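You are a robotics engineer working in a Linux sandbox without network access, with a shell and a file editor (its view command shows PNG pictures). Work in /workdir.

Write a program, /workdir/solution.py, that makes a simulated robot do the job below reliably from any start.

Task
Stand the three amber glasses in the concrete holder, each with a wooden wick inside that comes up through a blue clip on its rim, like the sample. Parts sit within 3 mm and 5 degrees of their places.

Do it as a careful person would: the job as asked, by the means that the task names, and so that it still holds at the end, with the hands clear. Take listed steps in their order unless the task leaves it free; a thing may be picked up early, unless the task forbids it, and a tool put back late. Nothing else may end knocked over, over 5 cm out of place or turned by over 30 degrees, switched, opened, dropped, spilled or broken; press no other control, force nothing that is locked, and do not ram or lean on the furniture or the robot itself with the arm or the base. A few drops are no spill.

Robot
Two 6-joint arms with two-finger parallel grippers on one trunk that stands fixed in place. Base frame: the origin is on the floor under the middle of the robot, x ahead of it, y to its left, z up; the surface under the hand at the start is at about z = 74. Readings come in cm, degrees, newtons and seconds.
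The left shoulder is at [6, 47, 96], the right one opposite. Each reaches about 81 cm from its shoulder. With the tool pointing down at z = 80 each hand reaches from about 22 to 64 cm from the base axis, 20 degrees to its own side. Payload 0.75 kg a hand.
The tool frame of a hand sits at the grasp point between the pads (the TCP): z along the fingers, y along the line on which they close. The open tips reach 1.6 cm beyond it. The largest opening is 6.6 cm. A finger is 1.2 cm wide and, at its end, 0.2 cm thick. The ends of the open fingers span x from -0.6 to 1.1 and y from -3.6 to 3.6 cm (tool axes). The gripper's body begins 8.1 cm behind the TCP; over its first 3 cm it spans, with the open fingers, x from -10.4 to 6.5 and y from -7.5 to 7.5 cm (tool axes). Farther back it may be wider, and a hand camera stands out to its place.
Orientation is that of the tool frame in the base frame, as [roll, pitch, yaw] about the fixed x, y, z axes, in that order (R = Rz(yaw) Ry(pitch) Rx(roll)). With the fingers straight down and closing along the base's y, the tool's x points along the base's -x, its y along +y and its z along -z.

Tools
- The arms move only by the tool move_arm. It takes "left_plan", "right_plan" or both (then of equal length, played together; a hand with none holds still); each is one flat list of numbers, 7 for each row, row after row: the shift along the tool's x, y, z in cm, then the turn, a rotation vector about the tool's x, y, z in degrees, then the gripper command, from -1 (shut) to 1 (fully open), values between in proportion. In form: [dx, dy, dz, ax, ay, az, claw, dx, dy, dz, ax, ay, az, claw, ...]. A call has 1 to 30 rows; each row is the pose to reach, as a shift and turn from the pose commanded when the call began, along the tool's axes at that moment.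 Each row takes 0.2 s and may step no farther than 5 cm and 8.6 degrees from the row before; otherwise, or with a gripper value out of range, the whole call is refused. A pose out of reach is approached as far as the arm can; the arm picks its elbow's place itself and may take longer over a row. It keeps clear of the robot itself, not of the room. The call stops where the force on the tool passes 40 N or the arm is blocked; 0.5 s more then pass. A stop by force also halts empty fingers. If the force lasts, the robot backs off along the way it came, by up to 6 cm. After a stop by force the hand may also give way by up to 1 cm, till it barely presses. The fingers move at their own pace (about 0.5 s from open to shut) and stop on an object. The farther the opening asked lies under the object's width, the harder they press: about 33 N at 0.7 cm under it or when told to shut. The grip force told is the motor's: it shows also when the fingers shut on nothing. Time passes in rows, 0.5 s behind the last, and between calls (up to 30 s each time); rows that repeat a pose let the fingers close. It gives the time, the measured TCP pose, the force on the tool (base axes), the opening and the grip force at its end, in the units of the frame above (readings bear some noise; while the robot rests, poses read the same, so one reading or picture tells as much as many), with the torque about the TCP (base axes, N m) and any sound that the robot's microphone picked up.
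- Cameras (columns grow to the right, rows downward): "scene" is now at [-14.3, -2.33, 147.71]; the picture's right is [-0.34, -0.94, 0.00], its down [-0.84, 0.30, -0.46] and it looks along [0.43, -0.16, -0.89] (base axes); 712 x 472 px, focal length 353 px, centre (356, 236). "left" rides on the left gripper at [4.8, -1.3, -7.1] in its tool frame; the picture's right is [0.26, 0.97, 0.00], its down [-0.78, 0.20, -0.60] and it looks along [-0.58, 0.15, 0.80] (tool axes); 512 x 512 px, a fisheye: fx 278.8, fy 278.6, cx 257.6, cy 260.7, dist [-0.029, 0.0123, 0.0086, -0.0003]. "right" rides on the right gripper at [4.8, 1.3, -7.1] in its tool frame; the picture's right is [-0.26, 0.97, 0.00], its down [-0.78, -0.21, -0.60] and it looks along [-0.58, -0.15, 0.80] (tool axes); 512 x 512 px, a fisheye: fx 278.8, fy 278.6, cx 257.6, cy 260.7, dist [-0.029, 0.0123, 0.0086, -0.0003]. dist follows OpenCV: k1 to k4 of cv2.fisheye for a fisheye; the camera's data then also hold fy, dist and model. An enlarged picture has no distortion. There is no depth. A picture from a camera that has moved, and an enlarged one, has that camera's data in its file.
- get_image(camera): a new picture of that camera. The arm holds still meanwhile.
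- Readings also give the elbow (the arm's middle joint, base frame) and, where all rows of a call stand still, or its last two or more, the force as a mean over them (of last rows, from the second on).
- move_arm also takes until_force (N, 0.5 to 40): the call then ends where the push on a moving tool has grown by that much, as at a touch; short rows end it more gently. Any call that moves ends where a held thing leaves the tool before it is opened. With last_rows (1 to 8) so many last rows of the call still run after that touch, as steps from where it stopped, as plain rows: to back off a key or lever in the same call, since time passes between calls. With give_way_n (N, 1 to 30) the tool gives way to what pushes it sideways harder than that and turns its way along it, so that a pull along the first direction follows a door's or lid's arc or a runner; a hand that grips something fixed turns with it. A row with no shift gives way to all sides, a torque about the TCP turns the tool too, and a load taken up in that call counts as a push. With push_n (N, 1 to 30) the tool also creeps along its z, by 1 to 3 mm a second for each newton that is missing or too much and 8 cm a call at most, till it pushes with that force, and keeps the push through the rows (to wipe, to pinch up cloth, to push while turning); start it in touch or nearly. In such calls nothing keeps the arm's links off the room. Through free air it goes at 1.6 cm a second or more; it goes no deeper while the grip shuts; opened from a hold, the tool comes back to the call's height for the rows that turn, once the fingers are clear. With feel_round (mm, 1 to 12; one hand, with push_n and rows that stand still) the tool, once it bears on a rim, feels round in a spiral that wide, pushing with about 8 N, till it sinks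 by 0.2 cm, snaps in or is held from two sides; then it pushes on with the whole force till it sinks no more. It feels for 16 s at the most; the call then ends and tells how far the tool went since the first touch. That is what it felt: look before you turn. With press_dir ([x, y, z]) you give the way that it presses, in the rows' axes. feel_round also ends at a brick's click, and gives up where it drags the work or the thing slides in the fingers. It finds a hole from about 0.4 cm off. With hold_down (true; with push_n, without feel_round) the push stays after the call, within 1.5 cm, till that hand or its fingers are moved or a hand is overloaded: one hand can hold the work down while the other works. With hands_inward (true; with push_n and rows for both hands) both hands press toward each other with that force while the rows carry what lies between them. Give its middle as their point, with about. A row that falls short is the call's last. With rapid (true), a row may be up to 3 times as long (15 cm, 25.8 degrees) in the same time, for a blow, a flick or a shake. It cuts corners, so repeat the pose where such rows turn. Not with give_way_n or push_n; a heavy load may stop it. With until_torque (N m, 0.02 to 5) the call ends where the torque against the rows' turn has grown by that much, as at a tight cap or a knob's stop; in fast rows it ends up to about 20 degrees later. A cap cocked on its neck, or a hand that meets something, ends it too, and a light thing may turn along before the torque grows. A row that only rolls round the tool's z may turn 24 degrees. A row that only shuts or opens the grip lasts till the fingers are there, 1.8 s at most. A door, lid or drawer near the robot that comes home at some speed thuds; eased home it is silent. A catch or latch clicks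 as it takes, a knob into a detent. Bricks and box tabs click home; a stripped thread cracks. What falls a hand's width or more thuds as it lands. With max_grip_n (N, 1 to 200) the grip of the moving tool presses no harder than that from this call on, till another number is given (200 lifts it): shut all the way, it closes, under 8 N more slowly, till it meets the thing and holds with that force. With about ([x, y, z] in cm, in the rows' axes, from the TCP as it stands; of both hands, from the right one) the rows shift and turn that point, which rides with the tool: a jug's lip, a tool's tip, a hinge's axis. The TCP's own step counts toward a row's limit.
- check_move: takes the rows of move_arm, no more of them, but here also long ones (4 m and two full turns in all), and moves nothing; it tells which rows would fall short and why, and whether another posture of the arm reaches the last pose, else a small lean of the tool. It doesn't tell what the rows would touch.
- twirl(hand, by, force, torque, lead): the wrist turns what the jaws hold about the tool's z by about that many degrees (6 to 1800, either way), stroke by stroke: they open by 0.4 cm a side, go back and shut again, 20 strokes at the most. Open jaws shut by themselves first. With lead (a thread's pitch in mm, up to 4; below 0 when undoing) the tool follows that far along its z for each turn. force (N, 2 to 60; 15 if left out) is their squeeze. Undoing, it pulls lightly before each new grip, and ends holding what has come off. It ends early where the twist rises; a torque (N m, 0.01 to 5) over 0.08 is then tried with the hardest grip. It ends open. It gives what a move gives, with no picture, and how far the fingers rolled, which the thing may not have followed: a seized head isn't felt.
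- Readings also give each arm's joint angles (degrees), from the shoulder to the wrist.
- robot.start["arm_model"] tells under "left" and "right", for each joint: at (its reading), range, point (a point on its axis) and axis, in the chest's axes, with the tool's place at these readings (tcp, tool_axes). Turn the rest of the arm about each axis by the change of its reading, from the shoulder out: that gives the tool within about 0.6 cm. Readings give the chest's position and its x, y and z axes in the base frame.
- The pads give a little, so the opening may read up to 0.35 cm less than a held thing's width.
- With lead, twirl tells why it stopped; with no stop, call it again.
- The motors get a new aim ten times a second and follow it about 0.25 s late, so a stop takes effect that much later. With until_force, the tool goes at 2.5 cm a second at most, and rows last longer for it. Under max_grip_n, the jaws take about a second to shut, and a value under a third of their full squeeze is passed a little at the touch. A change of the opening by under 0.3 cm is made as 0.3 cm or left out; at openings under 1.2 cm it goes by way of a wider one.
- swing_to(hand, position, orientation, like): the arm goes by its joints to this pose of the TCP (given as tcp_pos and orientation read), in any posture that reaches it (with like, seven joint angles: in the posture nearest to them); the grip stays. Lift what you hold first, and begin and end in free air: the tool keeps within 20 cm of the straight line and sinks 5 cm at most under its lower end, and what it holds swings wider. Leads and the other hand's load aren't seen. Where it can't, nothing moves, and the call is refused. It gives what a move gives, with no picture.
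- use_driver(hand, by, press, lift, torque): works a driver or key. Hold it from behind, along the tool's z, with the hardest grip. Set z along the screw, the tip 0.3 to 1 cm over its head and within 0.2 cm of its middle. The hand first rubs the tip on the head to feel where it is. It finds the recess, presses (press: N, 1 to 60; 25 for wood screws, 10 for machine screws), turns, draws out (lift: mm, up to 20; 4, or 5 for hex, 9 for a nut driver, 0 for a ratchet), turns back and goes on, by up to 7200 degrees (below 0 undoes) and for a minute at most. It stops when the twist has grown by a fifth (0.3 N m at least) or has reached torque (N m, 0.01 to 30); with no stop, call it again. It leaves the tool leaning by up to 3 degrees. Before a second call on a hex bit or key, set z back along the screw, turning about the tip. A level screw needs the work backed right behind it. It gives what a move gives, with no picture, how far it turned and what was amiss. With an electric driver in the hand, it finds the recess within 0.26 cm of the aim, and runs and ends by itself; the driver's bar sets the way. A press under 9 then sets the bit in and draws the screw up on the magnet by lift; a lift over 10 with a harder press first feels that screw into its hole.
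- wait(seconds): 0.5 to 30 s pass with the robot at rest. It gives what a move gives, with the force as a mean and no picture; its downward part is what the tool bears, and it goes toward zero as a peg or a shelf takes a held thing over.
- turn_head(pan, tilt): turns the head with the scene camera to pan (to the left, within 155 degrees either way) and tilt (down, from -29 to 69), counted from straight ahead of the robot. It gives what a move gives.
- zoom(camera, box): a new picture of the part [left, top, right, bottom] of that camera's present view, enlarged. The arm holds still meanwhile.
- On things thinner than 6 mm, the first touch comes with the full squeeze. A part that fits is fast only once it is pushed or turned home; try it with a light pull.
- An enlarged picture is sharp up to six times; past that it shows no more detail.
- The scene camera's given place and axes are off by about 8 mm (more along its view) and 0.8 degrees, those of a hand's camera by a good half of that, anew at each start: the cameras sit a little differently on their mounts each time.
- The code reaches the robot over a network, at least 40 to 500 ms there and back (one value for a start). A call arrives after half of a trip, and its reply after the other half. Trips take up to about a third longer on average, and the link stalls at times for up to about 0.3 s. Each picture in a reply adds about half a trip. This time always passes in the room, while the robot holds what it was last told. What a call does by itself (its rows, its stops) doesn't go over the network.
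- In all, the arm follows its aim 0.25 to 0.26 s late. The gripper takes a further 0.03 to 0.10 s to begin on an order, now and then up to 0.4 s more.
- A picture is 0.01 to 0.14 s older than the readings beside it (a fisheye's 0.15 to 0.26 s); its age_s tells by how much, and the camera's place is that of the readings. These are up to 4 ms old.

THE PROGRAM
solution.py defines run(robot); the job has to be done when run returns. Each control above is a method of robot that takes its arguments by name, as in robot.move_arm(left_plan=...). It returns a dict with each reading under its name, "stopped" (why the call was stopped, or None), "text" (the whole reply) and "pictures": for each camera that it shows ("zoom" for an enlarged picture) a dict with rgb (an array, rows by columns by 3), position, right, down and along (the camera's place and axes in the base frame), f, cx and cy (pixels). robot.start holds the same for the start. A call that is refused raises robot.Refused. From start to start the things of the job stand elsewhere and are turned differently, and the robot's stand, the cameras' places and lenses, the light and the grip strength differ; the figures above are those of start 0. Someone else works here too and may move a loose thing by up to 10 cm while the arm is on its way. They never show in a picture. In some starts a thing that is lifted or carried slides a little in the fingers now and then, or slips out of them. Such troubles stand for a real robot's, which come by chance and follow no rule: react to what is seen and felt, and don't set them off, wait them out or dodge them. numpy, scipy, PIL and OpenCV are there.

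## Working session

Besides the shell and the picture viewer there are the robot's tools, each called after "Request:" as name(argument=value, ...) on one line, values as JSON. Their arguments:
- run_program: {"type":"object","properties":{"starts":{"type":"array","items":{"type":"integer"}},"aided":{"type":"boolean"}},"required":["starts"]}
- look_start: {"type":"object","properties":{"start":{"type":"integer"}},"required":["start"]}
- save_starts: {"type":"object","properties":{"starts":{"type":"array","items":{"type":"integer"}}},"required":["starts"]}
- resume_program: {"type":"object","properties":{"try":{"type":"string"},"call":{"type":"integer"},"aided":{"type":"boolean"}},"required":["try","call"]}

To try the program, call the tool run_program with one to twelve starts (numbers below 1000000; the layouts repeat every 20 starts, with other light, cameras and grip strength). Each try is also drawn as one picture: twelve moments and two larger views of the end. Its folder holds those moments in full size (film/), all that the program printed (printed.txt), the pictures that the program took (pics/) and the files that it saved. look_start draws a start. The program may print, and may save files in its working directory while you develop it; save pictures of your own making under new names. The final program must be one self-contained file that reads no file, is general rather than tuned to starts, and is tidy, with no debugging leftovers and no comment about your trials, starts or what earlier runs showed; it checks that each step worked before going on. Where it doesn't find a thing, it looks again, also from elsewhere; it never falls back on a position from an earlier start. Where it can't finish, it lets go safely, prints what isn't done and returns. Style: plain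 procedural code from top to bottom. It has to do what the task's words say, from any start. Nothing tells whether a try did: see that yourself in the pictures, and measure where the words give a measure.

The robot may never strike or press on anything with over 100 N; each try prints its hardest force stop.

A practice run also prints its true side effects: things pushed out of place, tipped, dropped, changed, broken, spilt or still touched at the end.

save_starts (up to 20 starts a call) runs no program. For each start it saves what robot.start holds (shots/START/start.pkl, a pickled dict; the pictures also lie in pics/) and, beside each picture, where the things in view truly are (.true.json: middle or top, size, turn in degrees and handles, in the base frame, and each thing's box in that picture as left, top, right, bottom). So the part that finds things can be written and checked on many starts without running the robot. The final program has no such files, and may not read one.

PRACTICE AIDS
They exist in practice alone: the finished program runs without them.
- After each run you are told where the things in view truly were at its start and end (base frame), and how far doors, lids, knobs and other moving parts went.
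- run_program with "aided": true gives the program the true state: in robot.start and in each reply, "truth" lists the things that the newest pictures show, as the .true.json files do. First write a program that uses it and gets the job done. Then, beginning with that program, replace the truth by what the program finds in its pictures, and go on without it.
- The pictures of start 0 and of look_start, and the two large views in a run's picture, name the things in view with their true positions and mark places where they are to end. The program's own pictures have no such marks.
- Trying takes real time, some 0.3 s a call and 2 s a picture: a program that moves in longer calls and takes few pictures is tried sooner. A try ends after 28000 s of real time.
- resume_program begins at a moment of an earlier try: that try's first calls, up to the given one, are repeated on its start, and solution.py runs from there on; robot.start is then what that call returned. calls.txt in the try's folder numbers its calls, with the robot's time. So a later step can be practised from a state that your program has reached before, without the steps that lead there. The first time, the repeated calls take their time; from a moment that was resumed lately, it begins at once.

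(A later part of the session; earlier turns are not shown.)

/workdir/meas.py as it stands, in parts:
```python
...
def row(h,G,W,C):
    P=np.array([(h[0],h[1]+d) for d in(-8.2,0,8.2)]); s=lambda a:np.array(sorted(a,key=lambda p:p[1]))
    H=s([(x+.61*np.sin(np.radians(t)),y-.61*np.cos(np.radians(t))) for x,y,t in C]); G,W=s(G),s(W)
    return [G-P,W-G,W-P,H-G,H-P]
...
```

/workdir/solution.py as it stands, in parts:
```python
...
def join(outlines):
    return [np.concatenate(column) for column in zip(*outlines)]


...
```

Request:
run_program(starts=[52700,52701,52702,52703,52704,52705,52706,52707,52708,52709])

```text
start 52700: the program ran to its end; ended at 707 s after 308 calls; force stops 0; side effects: none; picture: runs/033_start52700/film.png
truly, at the start (base frame, cm): amber glass middle [46.1, 20.5, 76.9], turned 135.0 degrees; wooden wick middle [44.3, -15.5, 79.4], turned -73.0 degrees; blue centring clip middle [31.0, -21.9, 75.1], turned -115.0 degrees; amber glass middle [30.1, -9.2, 76.9], turned 11.0 degrees; wooden wick middle [45.0, -19.7, 79.4], turned -93.0 degrees; blue centring clip middle [27.8, 10.7, 75.1], turned 104.0 degrees; amber glass middle [31.4, 20.3, 76.9], turned 149.0 degrees; wooden wick middle [45.6, -23.8, 79.4], turned -66.0 degrees; blue centring clip middle [37.7, -36.3, 75.1], turned 42.0 degrees; warming table plug middle [52.6, -29.7, 78.0], turned 90.0 degrees; desk socket switch middle [52.3, -25.5, 77.0], turned to 12.0 degrees (shut -12.0, open 12.0); wick rack middle [45.0, -19.7, 74.9], turned -81.0 degrees; grey concrete holder middle [40.5, 3.0, 75.1], turned -90.0 degrees; glued sample middle [36.3, 29.7, 79.5], turned -90.0 degrees; kitchen scale middle [66.0, -21.8, 75.7], turned 92.0 degrees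; green felt pad middle [53.0, 15.0, 75.1]
truly, at the end (base frame, cm): amber glass middle [40.4, 3.0, 78.1], turned 84.0 degrees; wooden wick middle [40.4, 3.0, 80.4], turned -121.0 degrees; blue centring clip middle [41.0, 11.7, 81.3], turned -50.0 degrees; amber glass middle [40.4, -5.3, 78.1], turned 11.0 degrees; wooden wick middle [40.4, -5.3, 80.4], turned -131.0 degrees; blue centring clip middle [39.9, 3.4, 81.3], turned 59.0 degrees; amber glass middle [40.5, 11.3, 78.1], turned 89.0 degrees; wooden wick middle [40.5, 11.3, 80.4], turned -51.0 degrees; blue centring clip middle [40.0, -4.9, 81.3], turned 49.0 degrees; glued sample middle [36.3, 29.7, 79.5], turned -90.0 degrees; gift box lid middle [55.0, 34.5, 77.1], turned 86.0 degrees; warming table plug middle [52.6, -29.7, 78.0], turned 90.0 degrees; brown gift box middle [55.0, 34.5, 75.7], turned 86.0 degrees; desk socket switch middle [52.3, -25.5, 77.0], turned to 12.0 degrees (shut -12.0, open 12.0); wick rack middle [44.8, -19.9, 74.9], turned -80.0 degrees; black bottle cap middle [61.0, 21.0, 83.2], turned 74.0 degrees
truly, parts that move: desk socket switch turns from -12 (shut) to 12 (open) degrees: 12 at the start, 12 to 12 on the way, 12 at the end; brown clothes peg jaw turns from 0 (shut) to 12 (open) degrees: -0 at the start, -0 to -0 on the way, -0 at the end; scale power key slides from 0 (shut) to 2 (open) mm: -0 at the start, -0 to -0 on the way, -0 at the end; scale tare key slides from 0 (shut) to 2 (open) mm: -0 at the start, -0 to -0 on the way, -0 at the end

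start 52701: the program ran to its end; ended at 956 s after 373 calls; force stops 0; side effects: none; picture: runs/033_start52701/film.png
truly, at the start (base frame, cm): amber glass middle [41.8, 36.2, 76.9], turned 145.0 degrees; wooden wick middle [46.6, -4.3, 79.4], turned -78.0 degrees; blue centring clip middle [32.5, -17.7, 75.1], turned 33.0 degrees; amber glass middle [31.3, 17.1, 76.9], turned -38.0 degrees; wooden wick middle [46.9, -8.5, 79.4], turned -98.0 degrees; blue centring clip middle [33.8, -0.6, 75.1], turned -153.0 degrees; amber glass middle [32.6, 38.4, 76.9], turned -42.0 degrees; wooden wick middle [47.2, -12.6, 79.4], turned -71.0 degrees; blue centring clip middle [47.4, -26.2, 75.1], turned -159.0 degrees; grey concrete holder middle [45.5, 13.0, 75.1], turned -90.0 degrees; wick rack middle [46.9, -8.5, 74.9], turned -86.0 degrees; green felt pad middle [58.0, 25.0, 75.1]; black bottle cap middle [66.0, 31.0, 83.2], turned 74.0 degrees; glued sample middle [46.1, 46.0, 79.5], turned -90.0 degrees; black bottle cap middle [69.0, 23.0, 83.2], turned 105.0 degrees; lavender oil bottle middle [66.0, 31.0, 78.8], turned 74.0 degrees
truly, at the end (base frame, cm): amber glass middle [45.4, 21.3, 78.1], turned 115.0 degrees; wooden wick middle [45.6, 4.7, 80.4], turned -49.0 degrees; blue centring clip middle [45.1, 12.6, 81.3], turned 140.0 degrees; amber glass middle [45.5, 4.8, 78.1], turned -37.0 degrees; wooden wick middle [45.3, 13.1, 80.4], turned -39.0 degrees; blue centring clip middle [46.0, 5.2, 81.3], turned -50.0 degrees; amber glass middle [45.4, 13.0, 78.1], turned -81.0 degrees; wooden wick middle [45.5, 21.2, 80.4], turned -30.0 degrees; blue centring clip middle [45.8, 21.7, 81.3], turned -30.0 degrees; glued sample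 middle [46.1, 46.0, 79.5], turned -90.0 degrees; gift box lid middle [60.0, 44.5, 77.1], turned 86.0 degrees; brown gift box middle [60.0, 44.5, 75.7], turned 86.0 degrees; black bottle cap middle [66.0, 31.0, 83.2], turned 74.0 degrees; green felt pad middle [58.0, 25.0, 75.1]; warming table plug middle [57.6, -19.7, 78.0], turned 90.0 degrees; lavender oil bottle middle [66.0, 31.0, 78.8], turned 74.0 degrees
truly, parts that move: desk socket switch turns from -12 (shut) to 12 (open) degrees: 12 at the start, 12 to 12 on the way, 12 at the end; scale power key slides from 0 (shut) to 2 (open) mm: -0 at the start, -0 to -0 on the way, -0 at the end; brown clothes peg jaw turns from 0 (shut) to 12 (open) degrees: -0 at the start, -0 to -0 on the way, -0 at the end

start 52702: the program ran to its end; ended at 774 s after 342 calls; force stops 0; side effects: none; picture: runs/033_start52702/film.png
truly, at the start (base frame, cm): amber glass middle [52.3, 20.5, 76.9], turned -91.0 degrees; wooden wick middle [53.9, -22.5, 79.4], turned -88.0 degrees; blue centring clip middle [36.8, -6.2, 75.1], turned 14.0 degrees; amber glass middle [36.6, 10.3, 76.9], turned -64.0 degrees; wooden wick middle [53.5, -26.6, 79.4], turned -108.0 degrees; blue centring clip middle [45.0, -21.8, 75.1], turned 25.0 degrees; amber glass middle [35.2, 28.0, 76.9], turned 105.0 degrees; wooden wick middle [53.0, -30.8, 79.4], turned -81.0 degrees; blue centring clip middle [45.5, -31.8, 75.1], turned -105.0 degrees; glued sample middle [48.2, 31.5, 79.5], turned -77.0 degrees; grey concrete holder middle [50.5, -2.0, 75.1], turned -90.0 degrees; wick rack middle [53.5, -26.6, 74.9], turned -96.0 degrees; green felt pad middle [63.0, 10.0, 75.1]; black bottle cap middle [71.0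, 16.0, 83.2], turned 74.0 degrees; gift box lid middle [65.0, 29.5, 77.1], turned 86.0 degrees
truly, at the end (base frame, cm): amber glass middle [50.6, -10.2, 78.1], turned -142.0 degrees; wooden wick middle [50.7, -1.9, 80.5], turned -131.0 degrees; blue centring clip middle [50.8, 6.8, 81.3], turned -40.0 degrees; amber glass middle [50.6, -2.0, 78.1], turned -74.0 degrees; wooden wick middle [50.6, -10.3, 80.4], turned -141.0 degrees; blue centring clip middle [50.1, -1.6, 81.3], turned 49.0 degrees; amber glass middle [50.5, 6.3, 78.1], turned 96.0 degrees; wooden wick middle [50.4, 6.4, 80.4], turned -40.0 degrees; blue centring clip middle [51.1, -10.8, 81.3], turned -141.0 degrees; glued sample middle [48.2, 31.5, 79.5], turned -77.0 degrees; wick rack middle [53.4, -26.7, 74.9], turned -96.0 degrees; warming table plug middle [62.6, -34.7, 78.0], turned 90.0 degrees; desk socket switch middle [62.3, -30.5, 77.0], turned to 12.0 degrees (shut -12.0, open 12.0); gift box lid middle [65.0, 29.5, 77.1], turned 86.0 degrees; brown gift box middle [65.0, 29.5, 75.7], turned 86.0 degrees
truly, parts that move: desk socket switch turns from -12 (shut) to 12 (open) degrees: 12 at the start, 12 to 12 on the way, 12 at the end; brown clothes peg jaw turns from 0 (shut) to 12 (open) degrees: -0 at the start, -0 to -0 on the way, -0 at the end; scale power key slides from 0 (shut) to 2 (open) mm: -0 at the start, -0 to -0 on the way, -0 at the end; scale tare key slides from 0 (shut) to 2 (open) mm: -0 at the start, -0 to -0 on the way, -0 at the end

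start 52703: the program ran to its end; ended at 919 s after 358 calls; force stops 0; side effects: none; picture: runs/033_start52703/film.png
truly, at the start (base frame, cm): amber glass middle [52.2, 38.1, 76.9], turned -1.0 degrees; wooden wick middle [45.0, -7.9, 79.4], turned -80.0 degrees; blue centring clip middle [35.2, 6.2, 75.1], turned 21.0 degrees; amber glass middle [42.8, 35.1, 76.9], turned -147.0 degrees; wooden wick middle [45.2, -12.1, 79.4], turned -100.0 degrees; blue centring clip middle [37.4, -23.0, 75.1], turned 69.0 degrees; amber glass middle [34.6, 35.7, 76.9], turned -168.0 degrees; wooden wick middle [45.3, -16.3, 79.4], turned -73.0 degrees; blue centring clip middle [34.8, -2.1, 75.1], turned -104.0 degrees; wick rack middle [45.2, -12.1, 74.9], turned -88.0 degrees; grey concrete holder middle [50.5, 13.0, 75.1], turned -90.0 degrees; glued sample middle [43.4, 48.5, 79.5], turned -97.0 degrees; desk socket switch middle [62.3, -15.5, 77.0], turned to 12.0 degrees (shut -12.0, open 12.0); warming table plug middle [62.6, -19.7, 78.0], turned 90.0 degrees; black bottle cap middle [71.0, 31.0, 83.2], turned 74.0 degrees; green felt pad middle [63.0, 25.0, 75.1]
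truly, at the end (base frame, cm): amber glass middle [50.5, 21.1, 78.1], turned 60.0 degrees; wooden wick middle [50.6, 4.7, 80.4], turned -41.0 degrees; blue centring clip middle [50.0, 4.3, 81.3], turned 139.0 degrees; amber glass middle [50.5, 4.7, 78.1], turned -168.0 degrees; wooden wick middle [50.5, 13.0, 80.4], turned -41.0 degrees; blue centring clip middle [50.1, 20.5, 81.3], turned 150.0 degrees; amber glass middle [50.4, 13.1, 78.1], turned 162.0 degrees; wooden wick middle [50.5, 21.0, 80.5], turned -30.0 degrees; blue centring clip middle [50.9, 13.4, 81.3], turned -40.0 degrees; glued sample middle [43.4, 48.5, 79.5], turned -97.0 degrees; gift box lid middle [65.0, 44.5, 77.1], turned 86.0 degrees; brown gift box middle [65.0, 44.5, 75.7], turned 86.0 degrees; black bottle cap middle [71.0, 31.0, 83.2], turned 74.0 degrees; wick rack middle [45.1, -12.1, 74.9], turned -88.0 degrees; grey concrete holder middle [50.5, 13.0, 75.1], turned -90.0 degrees; green felt pad middle [63.0, 25.0, 75.1]
truly, parts that move: desk socket switch turns from -12 (shut) to 12 (open) degrees: 12 at the start, 12 to 12 on the way, 12 at the end; brown clothes peg jaw turns from 0 (shut) to 12 (open) degrees: -0 at the start, -0 to -0 on the way, -0 at the end; scale tare key slides from 0 (shut) to 2 (open) mm: -0 at the start, -0 to -0 on the way, -0 at the end
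The left arm did not finish a move: stopped in row 9 (left hand): the held thing left the tool; the commanded pose is now the measured one

start 52704: the program ran to its end; ended at 767 s after 319 calls; force stops 0; side effects: none; picture: runs/033_start52704/film.png
truly, at the start (base frame, cm): amber glass middle [43.5, 17.9, 76.9], turned -26.0 degrees; wooden wick middle [44.4, -25.2, 79.4], turned -77.0 degrees; blue centring clip middle [40.9, 3.5, 75.1], turned -63.0 degrees; amber glass middle [34.6, 20.5, 76.9], turned -73.0 degrees; wooden wick middle [44.7, -29.4, 79.4], turned -97.0 degrees; blue centring clip middle [36.3, -20.2, 75.1], turned -113.0 degrees; amber glass middle [38.4, -8.0, 76.9], turned 132.0 degrees; wooden wick middle [45.0, -33.5, 79.4], turned -70.0 degrees; blue centring clip middle [31.7, -35.2, 74.7], turned 87.0 degrees; wick rack middle [44.7, -29.4, 74.9], turned -85.0 degrees; warming table plug middle [62.6, -34.7, 78.0], turned 90.0 degrees; desk socket switch middle [62.3, -30.5, 77.0], turned to 12.0 degrees (shut -12.0, open 12.0); grey concrete holder middle [50.5, -2.0, 75.1], turned -90.0 degrees; kitchen scale middle [76.0, -26.8, 75.7], turned 92.0 degrees; stained concrete trivet middle [75.8, -44.2, 75.5], turned 91.0 degrees; warming table cord middle [77.2, -36.2, 75.4]
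truly, at the end (base frame, cm): amber glass middle [50.4, 6.3, 78.1], turned -32.0 degrees; wooden wick middle [50.5, -2.0, 80.4], turned -130.0 degrees; blue centring clip middle [51.0, -2.4, 81.3], turned -131.0 degrees; amber glass middle [50.5, -10.3, 78.1], turned -123.0 degrees; wooden wick middle [50.5, -10.2, 80.4], turned -140.0 degrees; blue centring clip middle [50.8, -10.8, 81.3], turned -140.0 degrees; amber glass middle [50.6, -2.0, 78.1], turned 132.0 degrees; wooden wick middle [50.4, 6.3, 80.5], turned 50.0 degrees; blue centring clip middle [50.9, 5.8, 81.3], turned -130.0 degrees; glued sample middle [42.9, 33.1, 79.5], turned -81.0 degrees; wick rack middle [44.6, -29.3, 74.9], turned -85.0 degrees; warming table plug middle [62.6, -34.7, 78.0], turned 90.0 degrees; desk socket switch middle [62.3, -30.5, 77.0], turned to 12.0 degrees (shut -12.0, open 12.0); gift box lid middle [65.0, 29.5, 77.1], turned 86.0 degrees; brown gift box middle [65.0, 29.5, 75.7], turned 86.0 degrees
truly, parts that move: desk socket switch turns from -12 (shut) to 12 (open) degrees: 12 at the start, 12 to 12 on the way, 12 at the end; brown clothes peg jaw turns from 0 (shut) to 12 (open) degrees: -0 at the start, -0 to -0 on the way, -0 at the end

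start 52705: the program ran to its end; ended at 783 s after 313 calls; force stops 0; side effects: none; picture: runs/033_start52705/film.png
truly, at the start (base frame, cm): amber glass middle [30.2, 37.5, 76.9], turned -33.0 degrees; wooden wick middle [48.3, -10.7, 79.4], turned -96.0 degrees; blue centring clip middle [29.2, 18.9, 75.1], turned 76.0 degrees; amber glass middle [41.5, 25.5, 76.9], turned 78.0 degrees; wooden wick middle [47.2, -14.8, 79.4], turned -116.0 degrees; blue centring clip middle [35.6, -17.7, 75.1], turned 143.0 degrees; amber glass middle [28.9, 27.1, 76.9], turned -112.0 degrees; wooden wick middle [46.2, -18.8, 79.4], turned -89.0 degrees; blue centring clip middle [36.8, 0.3, 75.1], turned -175.0 degrees; grey concrete holder middle [45.5, 8.0, 75.1], turned -90.0 degrees; glued sample middle [43.3, 38.7, 79.5], turned -117.0 degrees; wick rack middle [47.2, -14.8, 74.9], turned -104.0 degrees; gift box lid middle [60.0, 39.5, 77.1], turned 86.0 degrees; black bottle cap middle [66.0, 26.0, 83.2], turned 74.0 degrees; brown gift box middle [60.0, 39.5, 75.7], turned 86.0 degrees; desk socket switch middle [57.3, -20.5, 77.0], turned to 12.0 degrees (shut -12.0, open 12.0)
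truly, at the end (base frame, cm): amber glass middle [45.5, 8.0, 78.1], turned -63.0 degrees; wooden wick middle [45.5, 16.3, 80.4], turned -40.0 degrees; blue centring clip middle [45.1, 8.4, 81.3], turned 49.0 degrees; amber glass middle [45.4, 16.3, 78.1], turned 68.0 degrees; wooden wick middle [45.5, 8.0, 80.4], turned -130.0 degrees; blue centring clip middle [45.9, -0.7, 81.3], turned -130.0 degrees; amber glass middle [45.6, -0.2, 78.1], turned -163.0 degrees; wooden wick middle [45.5, -0.2, 80.4], turned -130.0 degrees; blue centring clip middle [45.1, 15.8, 81.3], turned 140.0 degrees; glued sample middle [43.3, 38.7, 79.5], turned -117.0 degrees; gift box lid middle [60.0, 39.5, 77.1], turned 86.0 degrees; brown gift box middle [60.0, 39.5, 75.7], turned 86.0 degrees; warming table plug middle [57.6, -24.7, 78.0], turned 90.0 degrees; black bottle cap middle [66.0, 26.0, 83.2], turned 74.0 degrees; desk socket switch middle [57.3, -20.5, 77.0], turned to 12.0 degrees (shut -12.0, open 12.0); wick rack middle [47.0, -14.9, 74.9], turned -104.0 degrees
truly, parts that move: desk socket switch turns from -12 (shut) to 12 (open) degrees: 12 at the start, 12 to 12 on the way, 12 at the end; scale tare key slides from 0 (shut) to 2 (open) mm: -0 at the start, -0 to -0 on the way, -0 at the end; scale power key slides from 0 (shut) to 2 (open) mm: -0 at the start, -0 to -0 on the way, -0 at the end; brown clothes peg jaw turns from 0 (shut) to 12 (open) degrees: -0 at the start, -0 to -0 on the way, -0 at the end

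start 52706: the program ran to its end; ended at 797 s after 299 calls; force stops 0; side effects: none; picture: runs/033_start52706/film.png
truly, at the start (base frame, cm): amber glass middle [52.1, 16.3, 76.9], turned -174.0 degrees; wooden wick middle [56.6, -19.6, 79.4], turned -94.0 degrees; blue centring clip middle [40.7, -0.2, 75.1], turned 68.0 degrees; amber glass middle [35.7, 10.9, 76.9], turned -36.0 degrees; wooden wick middle [55.7, -23.7, 79.4], turned -114.0 degrees; blue centring clip middle [51.1, -39.2, 75.1], turned 148.0 degrees; amber glass middle [43.7, 21.8, 76.9], turned -131.0 degrees; wooden wick middle [54.9, -27.8, 79.4], turned -87.0 degrees; blue centring clip middle [41.8, -22.2, 75.1], turned 171.0 degrees; wick rack middle [55.7, -23.7, 74.9], turned -102.0 degrees; grey concrete holder middle [50.5, -2.0, 75.1], turned -90.0 degrees; desk socket switch middle [62.3, -30.5, 77.0], turned to 12.0 degrees (shut -12.0, open 12.0); warming table plug middle [62.6, -34.7, 78.0], turned 90.0 degrees; glued sample middle [45.1, 32.8, 79.5], turned -94.0 degrees; green felt pad middle [63.0, 10.0, 75.1]; black bottle cap middle [71.0, 16.0, 83.2], turned 74.0 degrees
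truly, at the end (base frame, cm): amber glass middle [50.5, -10.1, 78.1], turned -174.0 degrees; wooden wick middle [50.5, -2.0, 80.4], turned -139.0 degrees; blue centring clip middle [50.0, 6.7, 81.3], turned 50.0 degrees; amber glass middle [50.5, -2.0, 78.1], turned -55.0 degrees; wooden wick middle [50.6, -10.1, 80.4], turned -140.0 degrees; blue centring clip middle [51.0, -10.6, 81.3], turned -139.0 degrees; amber glass middle [50.5, 6.2, 78.1], turned 169.0 degrees; wooden wick middle [50.6, 6.2, 80.4], turned -129.0 degrees; blue centring clip middle [50.9, -2.4, 81.3], turned -140.0 degrees; glued sample middle [45.1, 32.8, 79.5], turned -94.0 degrees; warming table plug middle [62.6, -34.7, 78.0], turned 90.0 degrees; wick rack middle [55.5, -23.6, 74.9], turned -100.0 degrees; desk socket switch middle [62.3, -30.5, 77.0], turned to 12.0 degrees (shut -12.0, open 12.0); gift box lid middle [65.0, 29.5, 77.1], turned 86.0 degrees; brown gift box middle [65.0, 29.5, 75.7], turned 86.0 degrees
truly, parts that move: desk socket switch turns from -12 (shut) to 12 (open) degrees: 12 at the start, 12 to 12 on the way, 12 at the end; brown clothes peg jaw turns from 0 (shut) to 12 (open) degrees: -0 at the start, -0 to -0 on the way, -0 at the end; scale power key slides from 0 (shut) to 2 (open) mm: -0 at the start, -0 to -0 on the way, -0 at the end; scale tare key slides from 0 (shut) to 2 (open) mm: -0 at the start, -0 to -0 on the way, -0 at the end

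start 52707: the program ran to its end; ended at 750 s after 294 calls; force stops 0; side effects: none; picture: runs/033_start52707/film.png
truly, at the start (base frame, cm): amber glass middle [40.6, 22.4, 76.9], turned 141.0 degrees; wooden wick middle [42.5, -14.5, 79.4], turned -95.0 degrees; blue centring clip middle [30.0, 19.2, 75.1], turned 35.0 degrees; amber glass middle [35.1, 5.4, 76.9], turned 36.0 degrees; wooden wick middle [41.5, -18.5, 79.4], turned -115.0 degrees; blue centring clip middle [35.0, -4.3, 75.1], turned 48.0 degrees; amber glass middle [29.7, 31.9, 76.9], turned 144.0 degrees; wooden wick middle [40.6, -22.6, 79.4], turned -88.0 degrees; blue centring clip middle [37.1, -33.2, 75.1], turned -134.0 degrees; glued sample middle [41.0, 37.5, 79.5], turned -92.0 degrees; black bottle cap middle [66.0, 21.0, 83.2], turned 74.0 degrees; gift box lid middle [60.0, 34.5, 77.1], turned 86.0 degrees; wick rack middle [41.5, -18.5, 74.9], turned -103.0 degrees; brown gift box middle [60.0, 34.5, 75.7], turned 86.0 degrees; grey concrete holder middle [45.5, 3.0, 75.1], turned -90.0 degrees; green felt pad middle [58.0, 15.0, 75.1]
truly, at the end (base frame, cm): amber glass middle [45.5, 2.9, 78.1], turned 129.0 degrees; wooden wick middle [45.6, 3.0, 80.4], turned -131.0 degrees; blue centring clip middle [45.1, 3.3, 81.3], turned 49.0 degrees; amber glass middle [45.5, -5.1, 78.1], turned 7.0 degrees; wooden wick middle [45.6, -5.1, 80.4], turned -130.0 degrees; blue centring clip middle [45.9, 11.6, 81.3], turned -40.0 degrees; amber glass middle [45.5, 11.1, 78.1], turned 115.0 degrees; wooden wick middle [45.5, 11.1, 80.4], turned -40.0 degrees; blue centring clip middle [46.1, -5.5, 81.3], turned -130.0 degrees; glued sample middle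 [41.0, 37.5, 79.5], turned -92.0 degrees; warming table plug middle [57.6, -29.7, 78.0], turned 90.0 degrees; wick rack middle [41.3, -18.8, 74.9], turned -103.0 degrees; gift box lid middle [60.0, 34.5, 77.1], turned 86.0 degrees; desk socket switch middle [57.3, -25.5, 77.0], turned to 12.0 degrees (shut -12.0, open 12.0); brown gift box middle [60.0, 34.5, 75.7], turned 86.0 degrees; black bottle cap middle [66.0, 21.0, 83.2], turned 74.0 degrees
truly, parts that move: desk socket switch turns from -12 (shut) to 12 (open) degrees: 12 at the start, 12 to 12 on the way, 12 at the end; brown clothes peg jaw turns from 0 (shut) to 12 (open) degrees: -0 at the start, -0 to -0 on the way, -0 at the end

start 52708: the program ran to its end; ended at 786 s after 329 calls; force stops 0; side effects: none; picture: runs/033_start52708/film.png
truly, at the start (base frame, cm): amber glass middle [48.4, 21.6, 76.9], turned -141.0 degrees; wooden wick middle [38.9, -15.8, 79.4], turned -78.0 degrees; blue centring clip middle [35.1, 6.6, 75.1], turned -174.0 degrees; amber glass middle [32.8, 13.7, 76.9], turned -97.0 degrees; wooden wick middle [39.2, -20.0, 79.4], turned -98.0 degrees; blue centring clip middle [33.5, -3.8, 75.1], turned 87.0 degrees; amber glass middle [31.5, 21.6, 76.9], turned -153.0 degrees; wooden wick middle [39.5, -24.2, 79.4], turned -71.0 degrees; blue centring clip middle [30.4, -14.1, 75.1], turned 168.0 degrees; wick rack middle [39.2, -20.0, 74.9], turned -86.0 degrees; grey concrete holder middle [45.5, 3.0, 75.1], turned -90.0 degrees; desk socket switch middle [57.3, -25.5, 77.0], turned to 12.0 degrees (shut -12.0, open 12.0); warming table plug middle [57.6, -29.7, 78.0], turned 90.0 degrees; glued sample middle [33.8, 34.9, 79.5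], turned -110.0 degrees; green felt pad middle [58.0, 15.0, 75.1]; black bottle cap middle [69.0, 13.0, 83.2], turned 105.0 degrees
truly, at the end (base frame, cm): amber glass middle [45.5, 11.2, 78.1], turned -121.0 degrees; wooden wick middle [45.5, 2.9, 80.4], turned -131.0 degrees; blue centring clip middle [45.1, 10.7, 81.3], turned 140.0 degrees; amber glass middle [45.5, -5.3, 78.1], turned -67.0 degrees; wooden wick middle [45.5, -5.3, 80.4], turned -130.0 degrees; blue centring clip middle [45.1, 3.3, 81.3], turned 49.0 degrees; amber glass middle [45.5, 2.9, 78.1], turned -144.0 degrees; wooden wick middle [45.6, 11.2, 80.4], turned -40.0 degrees; blue centring clip middle [46.0, -5.7, 81.3], turned -131.0 degrees; glued sample middle [33.8, 34.9, 79.5], turned -110.0 degrees; wick rack middle [39.2, -20.0, 74.9], turned -86.0 degrees; warming table plug middle [57.6, -29.7, 78.0], turned 90.0 degrees; gift box lid middle [60.0, 34.5, 77.1], turned 86.0 degrees; brown gift box middle [60.0, 34.5, 75.7], turned 86.0 degrees; desk socket switch middle [57.3, -25.5, 77.0], turned to 12.0 degrees (shut -12.0, open 12.0); black bottle cap middle [66.0, 21.0, 83.2], turned 74.0 degrees
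truly, parts that move: desk socket switch turns from -12 (shut) to 12 (open) degrees: 12 at the start, 12 to 12 on the way, 12 at the end; brown clothes peg jaw turns from 0 (shut) to 12 (open) degrees: -0 at the start, -0 to -0 on the way, -0 at the end

start 52709: the program ran to its end; ended at 643 s after 265 calls; force stops 0; side effects: none; picture: runs/033_start52709/film.png
truly, at the start (base frame, cm): amber glass middle [37.3, 12.8, 76.9], turned 171.0 degrees; wooden wick middle [43.2, -24.8, 79.4], turned -61.0 degrees; blue centring clip middle [53.7, 23.1, 75.1], turned -26.0 degrees; amber glass middle [34.5, 23.4, 76.9], turned 22.0 degrees; wooden wick middle [44.7, -28.7, 79.4], turned -81.0 degrees; blue centring clip middle [34.9, -21.9, 75.1], turned 93.0 degrees; amber glass middle [36.7, -11.2, 76.9], turned -105.0 degrees; wooden wick middle [46.2, -32.6, 79.4], turned -54.0 degrees; blue centring clip middle [36.8, -0.3, 75.1], turned 93.0 degrees; wick rack middle [44.7, -28.7, 74.9], turned -69.0 degrees; grey concrete holder middle [50.5, -2.0, 75.1], turned -90.0 degrees; glued sample middle [49.3, 33.4, 79.5], turned -98.0 degrees; desk socket switch middle [62.3, -30.5, 77.0], turned to 12.0 degrees (shut -12.0, open 12.0); green felt pad middle [63.0, 10.0, 75.1]; warming table plug middle [62.6, -34.7, 78.0], turned 90.0 degrees; black bottle cap middle [71.0, 16.0, 83.2], turned 74.0 degrees
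truly, at the end (base frame, cm): amber glass middle [50.5, -10.2, 78.1], turned 152.0 degrees; wooden wick middle [50.4, 6.3, 80.4], turned 51.0 degrees; blue centring clip middle [50.8, 5.9, 81.3], turned -130.0 degrees; amber glass middle [50.4, 6.3, 78.1], turned 12.0 degrees; wooden wick middle [50.5, -1.9, 80.4], turned -130.0 degrees; blue centring clip middle [50.0, -9.8, 81.3], turned 40.0 degrees; amber glass middle [50.5, -2.0, 78.1], turned -104.0 degrees; wooden wick middle [50.5, -10.2, 80.4], turned 40.0 degrees; blue centring clip middle [50.1, -1.6, 81.3], turned 49.0 degrees; wick rack middle [44.5, -28.8, 74.9], turned -69.0 degrees; glued sample middle [49.3, 33.4, 79.5], turned -98.0 degrees; warming table plug middle [62.6, -34.7, 78.0], turned 90.0 degrees; desk socket switch middle [62.3, -30.5, 77.0], turned to 12.0 degrees (shut -12.0, open 12.0); gift box lid middle [65.0, 29.5, 77.1], turned 86.0 degrees; brown gift box middle [65.0, 29.5, 75.7], turned 86.0 degrees
truly, parts that move: desk socket switch turns from -12 (shut) to 12 (open) degrees: 12 at the start, 12 to 12 on the way, 12 at the end; brown clothes peg jaw turns from 0 (shut) to 12 (open) degrees: -0 at the start, -0 to -0 on the way, -0 at the end
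```

```bash
cd /workdir && cat > meas3.py <<'EOF'
from meas import *
R={
52700:((40.5,3),[(40.4,3.0),(40.4,-5.3),(40.5,11.3)],[(40.4,3.0),(40.4,-5.3),(40.5,11.3)],[(41.0,11.7,-50),(39.9,3.4,59),(40.0,-4.9,49)]),
52701:((45.5,13),[(45.4,21.3),(45.5,4.8),(45.4,13.0)],[(45.6,4.7),(45.3,13.1),(45.5,21.2)],[(45.1,12.6,140),(46.0,5.2,-50),(45.8,21.7,-30)]),
52702:((50.5,-2),[(50.6,-10.2),(50.6,-2.0),(50.5,6.3)],[(50.7,-1.9),(50.6,-10.3),(50.4,6.4)],[(50.8,6.8,-40),(50.1,-1.6,49),(51.1,-10.8,-141)]),
52703:((50.5,13),[(50.5,21.1),(50.5,4.7),(50.4,13.1)],[(50.6,4.7),(50.5,13.0),(50.5,21.0)],[(50.0,4.3,139),(50.1,20.5,150),(50.9,13.4,-40)]),
52704:((50.5,-2),[(50.4,6.3),(50.5,-10.3),(50.6,-2.0)],[(50.5,-2.0),(50.5,-10.2),(50.4,6.3)],[(51.0,-2.4,-131),(50.8,-10.8,-140),(50.9,5.8,-130)]),
52705:((45.5,8),[(45.5,8.0),(45.4,16.3),(45.6,-0.2)],[(45.5,16.3),(45.5,8.0),(45.5,-0.2)],[(45.1,8.4,49),(45.9,-0.7,-130),(45.1,15.8,140)]),
52706:((50.5,-2),[(50.5,-10.1),(50.5,-2.0),(50.5,6.2)],[(50.5,-2.0),(50.6,-10.1),(50.6,6.2)],[(50.0,6.7,50),(51.0,-10.6,-139),(50.9,-2.4,-140)]),
52707:((45.5,3),[(45.5,2.9),(45.5,-5.1),(45.5,11.1)],[(45.6,3.0),(45.6,-5.1),(45.5,11.1)],[(45.1,3.3,49),(45.9,11.6,-40),(46.1,-5.5,-130)]),
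52708:((45.5,3),[(45.5,11.2),(45.5,-5.3),(45.5,2.9)],[(45.5,2.9),(45.5,-5.3),(45.6,11.2)],[(45.1,10.7,140),(45.1,3.3,49),(46.0,-5.7,-131)]),
52709:((50.5,-2),[(50.5,-10.2),(50.4,6.3),(50.5,-2.0)],[(50.4,6.3),(50.5,-1.9),(50.5,-10.2)],[(50.8,5.9,-130),(50.0,-9.8,40),(50.1,-1.6,49)]),
}
print('mm: glass-pocket | wick-glass | wick-pocket | hub-glass | hub-pocket')
for k,v in R.items(): print(k,' | '.join(' '.join('%.1f'%(10*x) for x in np.linalg.norm(d,axis=1)) for d in row(*v)))
EOF
python3 meas3.py; cat runs/033*/printed.txt; grep -H swing_to runs/033_start52703/calls.txt; grep -c zoom runs/03[23]*/calls.txt | tr '\n' ' '; md5sum solution.py runs/033_start52709/solution.py runs/032_start3410/solution.py
python3 - <<'EOF'
import glob,os,numpy as np
from PIL import Image,ImageDraw
def pics(d): return sorted((f for f in glob.glob(d+'/pics/*.png') if not os.path.basename(f).startswith('000')),key=lambda f:int(os.path.basename(f).split('_')[0]))
def calls(d): return [l.split() for l in open(d+'/calls.txt')]
tiles=[]
for d in ('runs/032_start3416','runs/033_start52703'):
    C=calls(d); P=pics(d); ns=[int(c[0]) for c in C if c[3] in('zoom','get_image')]; F=dict(zip(ns,P[len(P)-len(ns):]))
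    for s in [int(c[0]) for c in C if c[3]=='swing_to'][2:]:
        before=max(n for n in ns if n<s); after=min(n for n in ns if n>s and 'zoom' in F[n])
        a=Image.open(F[before]).convert('RGB').resize((330,330)); b=Image.open(F[after]).convert('RGB'); b=b.resize((int(330*b.width/b.height),330))
        t=Image.new('RGB',(330+b.width,330)); t.paste(a,(0,0)); t.paste(b,(330,0)); ImageDraw.Draw(t).text((4,4),f'{d[9:]} before/after call {s}',fill='yellow'); tiles.append(t)
o=Image.new('RGB',(tiles[0].width,330*len(tiles)))
for i,t in enumerate(tiles): o.paste(t,(0,330*i))
o.save('slips_final.png')
EOF
```

```text
mm: glass-pocket | wick-glass | wick-pocket | hub-glass | hub-pocket
52700 1.4 1.0 1.0 | 0.0 0.0 0.0 | 1.4 1.0 1.0 | 0.6 0.9 0.3 | 1.1 1.2 1.1
52701 0.0 1.0 1.4 | 1.4 1.4 1.4 | 1.4 2.2 0.0 | 0.3 1.1 1.6 | 0.3 0.7 0.3
52702 1.0 1.0 1.0 | 1.0 1.4 1.4 | 1.4 2.2 2.2 | 1.7 0.4 1.0 | 2.5 0.6 1.6
52703 1.0 1.4 1.0 | 1.0 1.4 1.0 | 1.4 0.0 2.0 | 1.2 2.0 1.2 | 1.1 0.7 2.0
52704 1.0 1.0 1.4 | 1.0 1.0 0.0 | 0.0 0.0 1.4 | 1.0 0.6 1.1 | 1.6 0.4 0.7
52705 1.0 0.0 1.4 | 1.0 0.0 1.0 | 0.0 0.0 1.0 | 2.0 0.6 1.0 | 1.3 0.6 0.7
52706 1.0 0.0 0.0 | 1.0 0.0 1.0 | 1.4 0.0 1.0 | 1.1 0.7 1.1 | 1.2 0.7 1.1
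52707 1.0 1.0 1.0 | 1.0 1.4 0.0 | 1.4 1.0 1.0 | 1.3 0.6 0.3 | 1.6 1.2 0.7
52708 1.0 1.0 0.0 | 0.0 0.0 1.0 | 1.0 1.0 1.0 | 0.4 0.6 0.3 | 1.1 1.2 0.3
52709 0.0 0.0 1.4 | 0.0 1.0 0.0 | 0.0 1.0 1.4 | 1.3 0.6 0.7 | 1.3 0.6 1.9
The left arm did not finish a move: stopped in row 9 (left hand): the held thing left the tool; the commanded pose is now the measured one
runs/033_start52703/calls.txt:1 0.9 s swing_to
runs/033_start52703/calls.txt:3 4.6 s swing_to
runs/033_start52703/calls.txt:86 218.5 s swing_to
runs/032_start3410/calls.txt:4 runs/032_start3411/calls.txt:6 runs/032_start3412/calls.txt:4 runs/032_start3413/calls.txt:6 runs/032_start3414/calls.txt:4 runs/032_start3415/calls.txt:4 runs/032_start3416/calls.txt:20 runs/032_start3417/calls.txt:4 runs/032_start3418/calls.txt:4 runs/032_start3419/calls.txt:4 runs/033_start52700/calls.txt:4 runs/033_start52701/calls.txt:4 runs/033_start52702/calls.txt:4 runs/033_start52703/calls.txt:6 runs/033_start52704/calls.txt:4 runs/033_start52705/calls.txt:6 runs/033_start52706/calls.txt:4 runs/033_start52707/calls.txt:4 runs/033_start52708/calls.txt:6 runs/033_start52709/calls.txt:4 3fd633564c56439e713a32c043346399  solution.py
3fd633564c56439e713a32c043346399  runs/033_start52709/solution.py
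3fd633564c56439e713a32c043346399  runs/032_start3410/solution.py
```

View /workdir/slips_final.png

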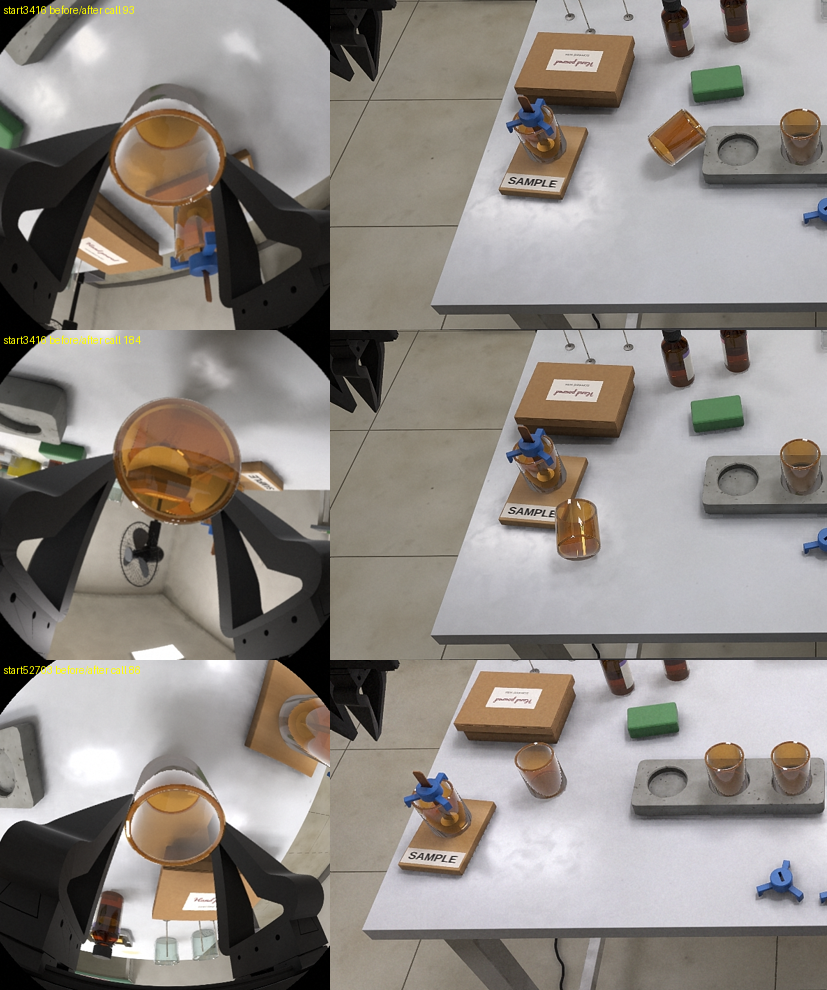

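```bash
cd /workdir && python3 - <<'EOF'
import glob,os
from PIL import Image,ImageDraw
rows=[]
for d in ('runs/032_start3411','runs/032_start3413','runs/033_start52705','runs/033_start52708'):
    Z=sorted(glob.glob(d+'/pics/*zoom.png')); C=[l.split() for l in open(d+'/calls.txt') if 'zoom' in l]
    ims=[Image.open(f).convert('RGB') for f in Z[2:6]]; w,h=ims[0].size
    r=Image.new('RGB',(4*w,h))
    for i,m in enumerate(ims): r.paste(m,(i*w,0))
    a,b=r.crop((int(.2*w),0,int(1.7*w),h)),r.crop((int(2.2*w),0,int(3.7*w),h))
    t=Image.new('RGB',(2*a.width+10,h)); t.paste(a,(0,0)); t.paste(b,(a.width+10,0)); t=t.resize((1240,int(1240*h/t.width)))
    ImageDraw.Draw(t).text((4,4),f'{d[9:]} first survey | survey at {C[4][1]} s',fill='red'); rows.append(t)
o=Image.new('RGB',(1240,sum(t.height for t in rows))); y=0
for t in rows: o.paste(t,(0,y)); y+=t.height
o.save('again_final.png')
EOF
grep -n -i "trial\|\bstart [0-9]\|debug\|earlier run\|practice\|truth\|todo\|pickle\|open(" solution.py; grep -n "print(" solution.py | cut -c1-130; grep -n "# " solution.py | grep -v -- "-----" | cut -c1-140
```

```text
161:        print('The', arm['hand'], 'arm goes on from its readings:', refusal)
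203:            print('A move of the', arm['hand'], 'arm was refused:', refusal)
209:            print('The', arm['hand'], 'arm did not finish a move:', reply['stopped'] or 'it fell short')
1486:            print('Nothing is done: the holder was not found.')
1490:        print('The work ends early, as a call was refused:', refusal)
1498:                print('Not done: the', kind, 'of pocket', seat + 1)
84:STRETCH = 59.6                        # farthest that the wrist is sent from the shoulder
87:DRAG = np.array([0.28, 0.62, 0.42, 0.12, 0.13, 0.28])   # how far friction makes each joint trail
285:# Every thing has its origin in the middle of its top. An outline is a set of edge points, each
286:# with its direction, its outward side and the colour contrast to be expected across it.
291:HOLDER_HALF = (12.52, 3.99)           # half its length and width
300:CLIP_ON_RIM = 1.4                     # from the clip's top down to where it bears
302:# A fallen glass has its mouth toward +x; this is the glass's own frame in it.
373:        # A side that faces the eye is darker than the top, and the top is darker than the table.
683:# The bench holds the arms, the holder's pose and the things. A thing has a kind, a pose and, once
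684:# it is in its place, the number of its pocket as its seat.
688:STEEP = (TILTS[:, None] < 0) | (TILTS[:, None] > 35)   # going from one to the other stands a fallen glass up
773:    # A steep hand's body comes low: behind the holder, among other people's things, it needs bare table.
1248:        if put(inv(guess), view['camera'][:3, 3])[2] < 1:      # from the side the rim doesn't show
1279:        pose = upright(*pose[:3, 3], yaw + wrap(move['start'] - yaw, 180))   # the fingers square it up
1332:    # Wick and clip are centred just short of their seats: a hand that bears on them would jolt them as it opens.
1447:                put_down(robot, bench, arm, move, margin=4)     # it may have slid down in the fingers
```

View /workdir/again_final.png

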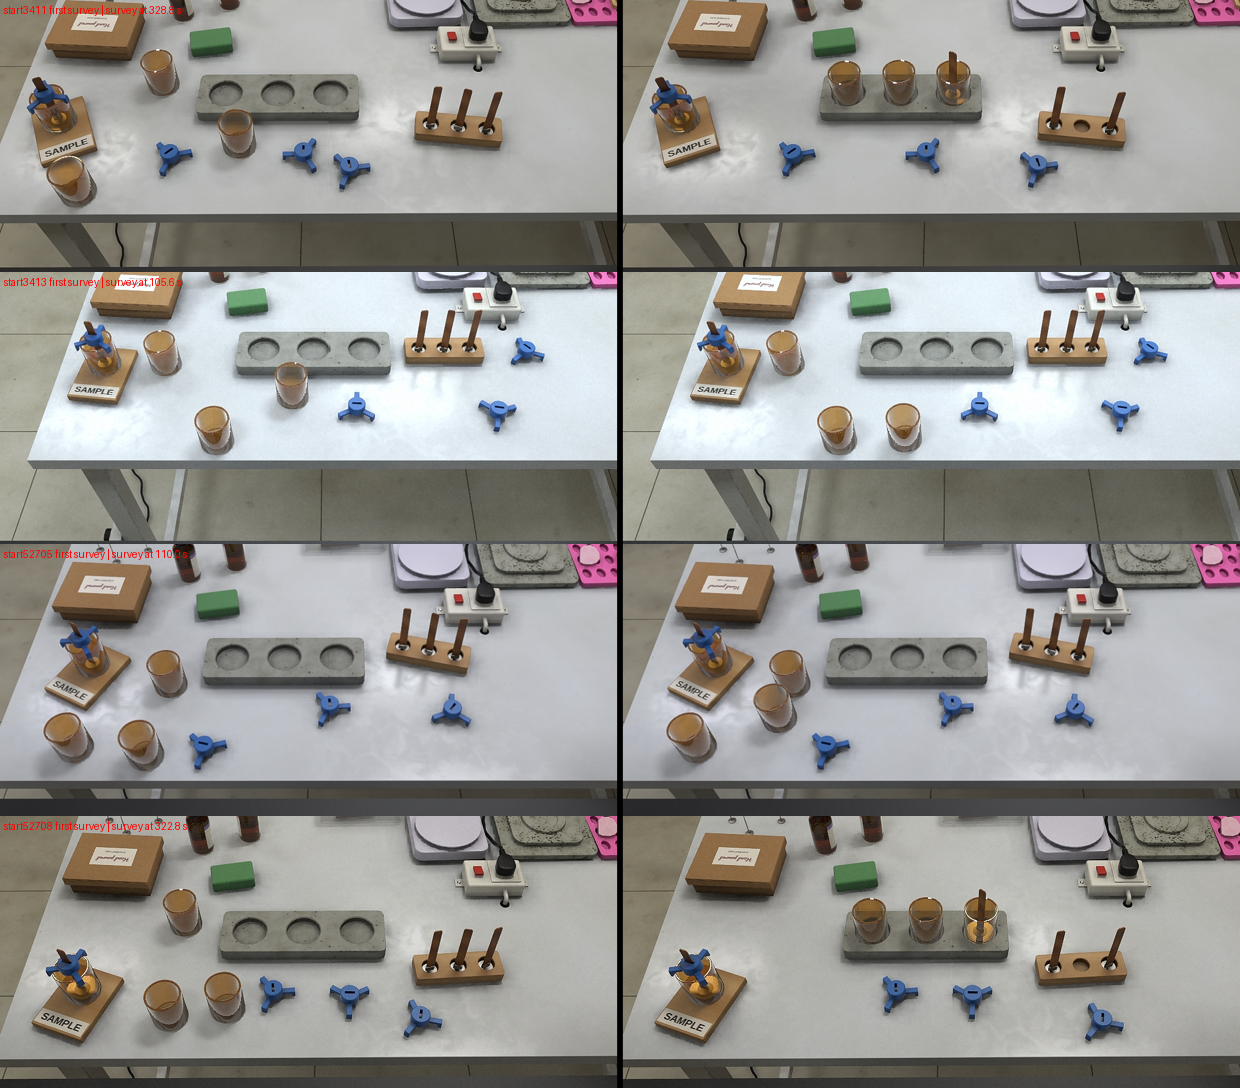

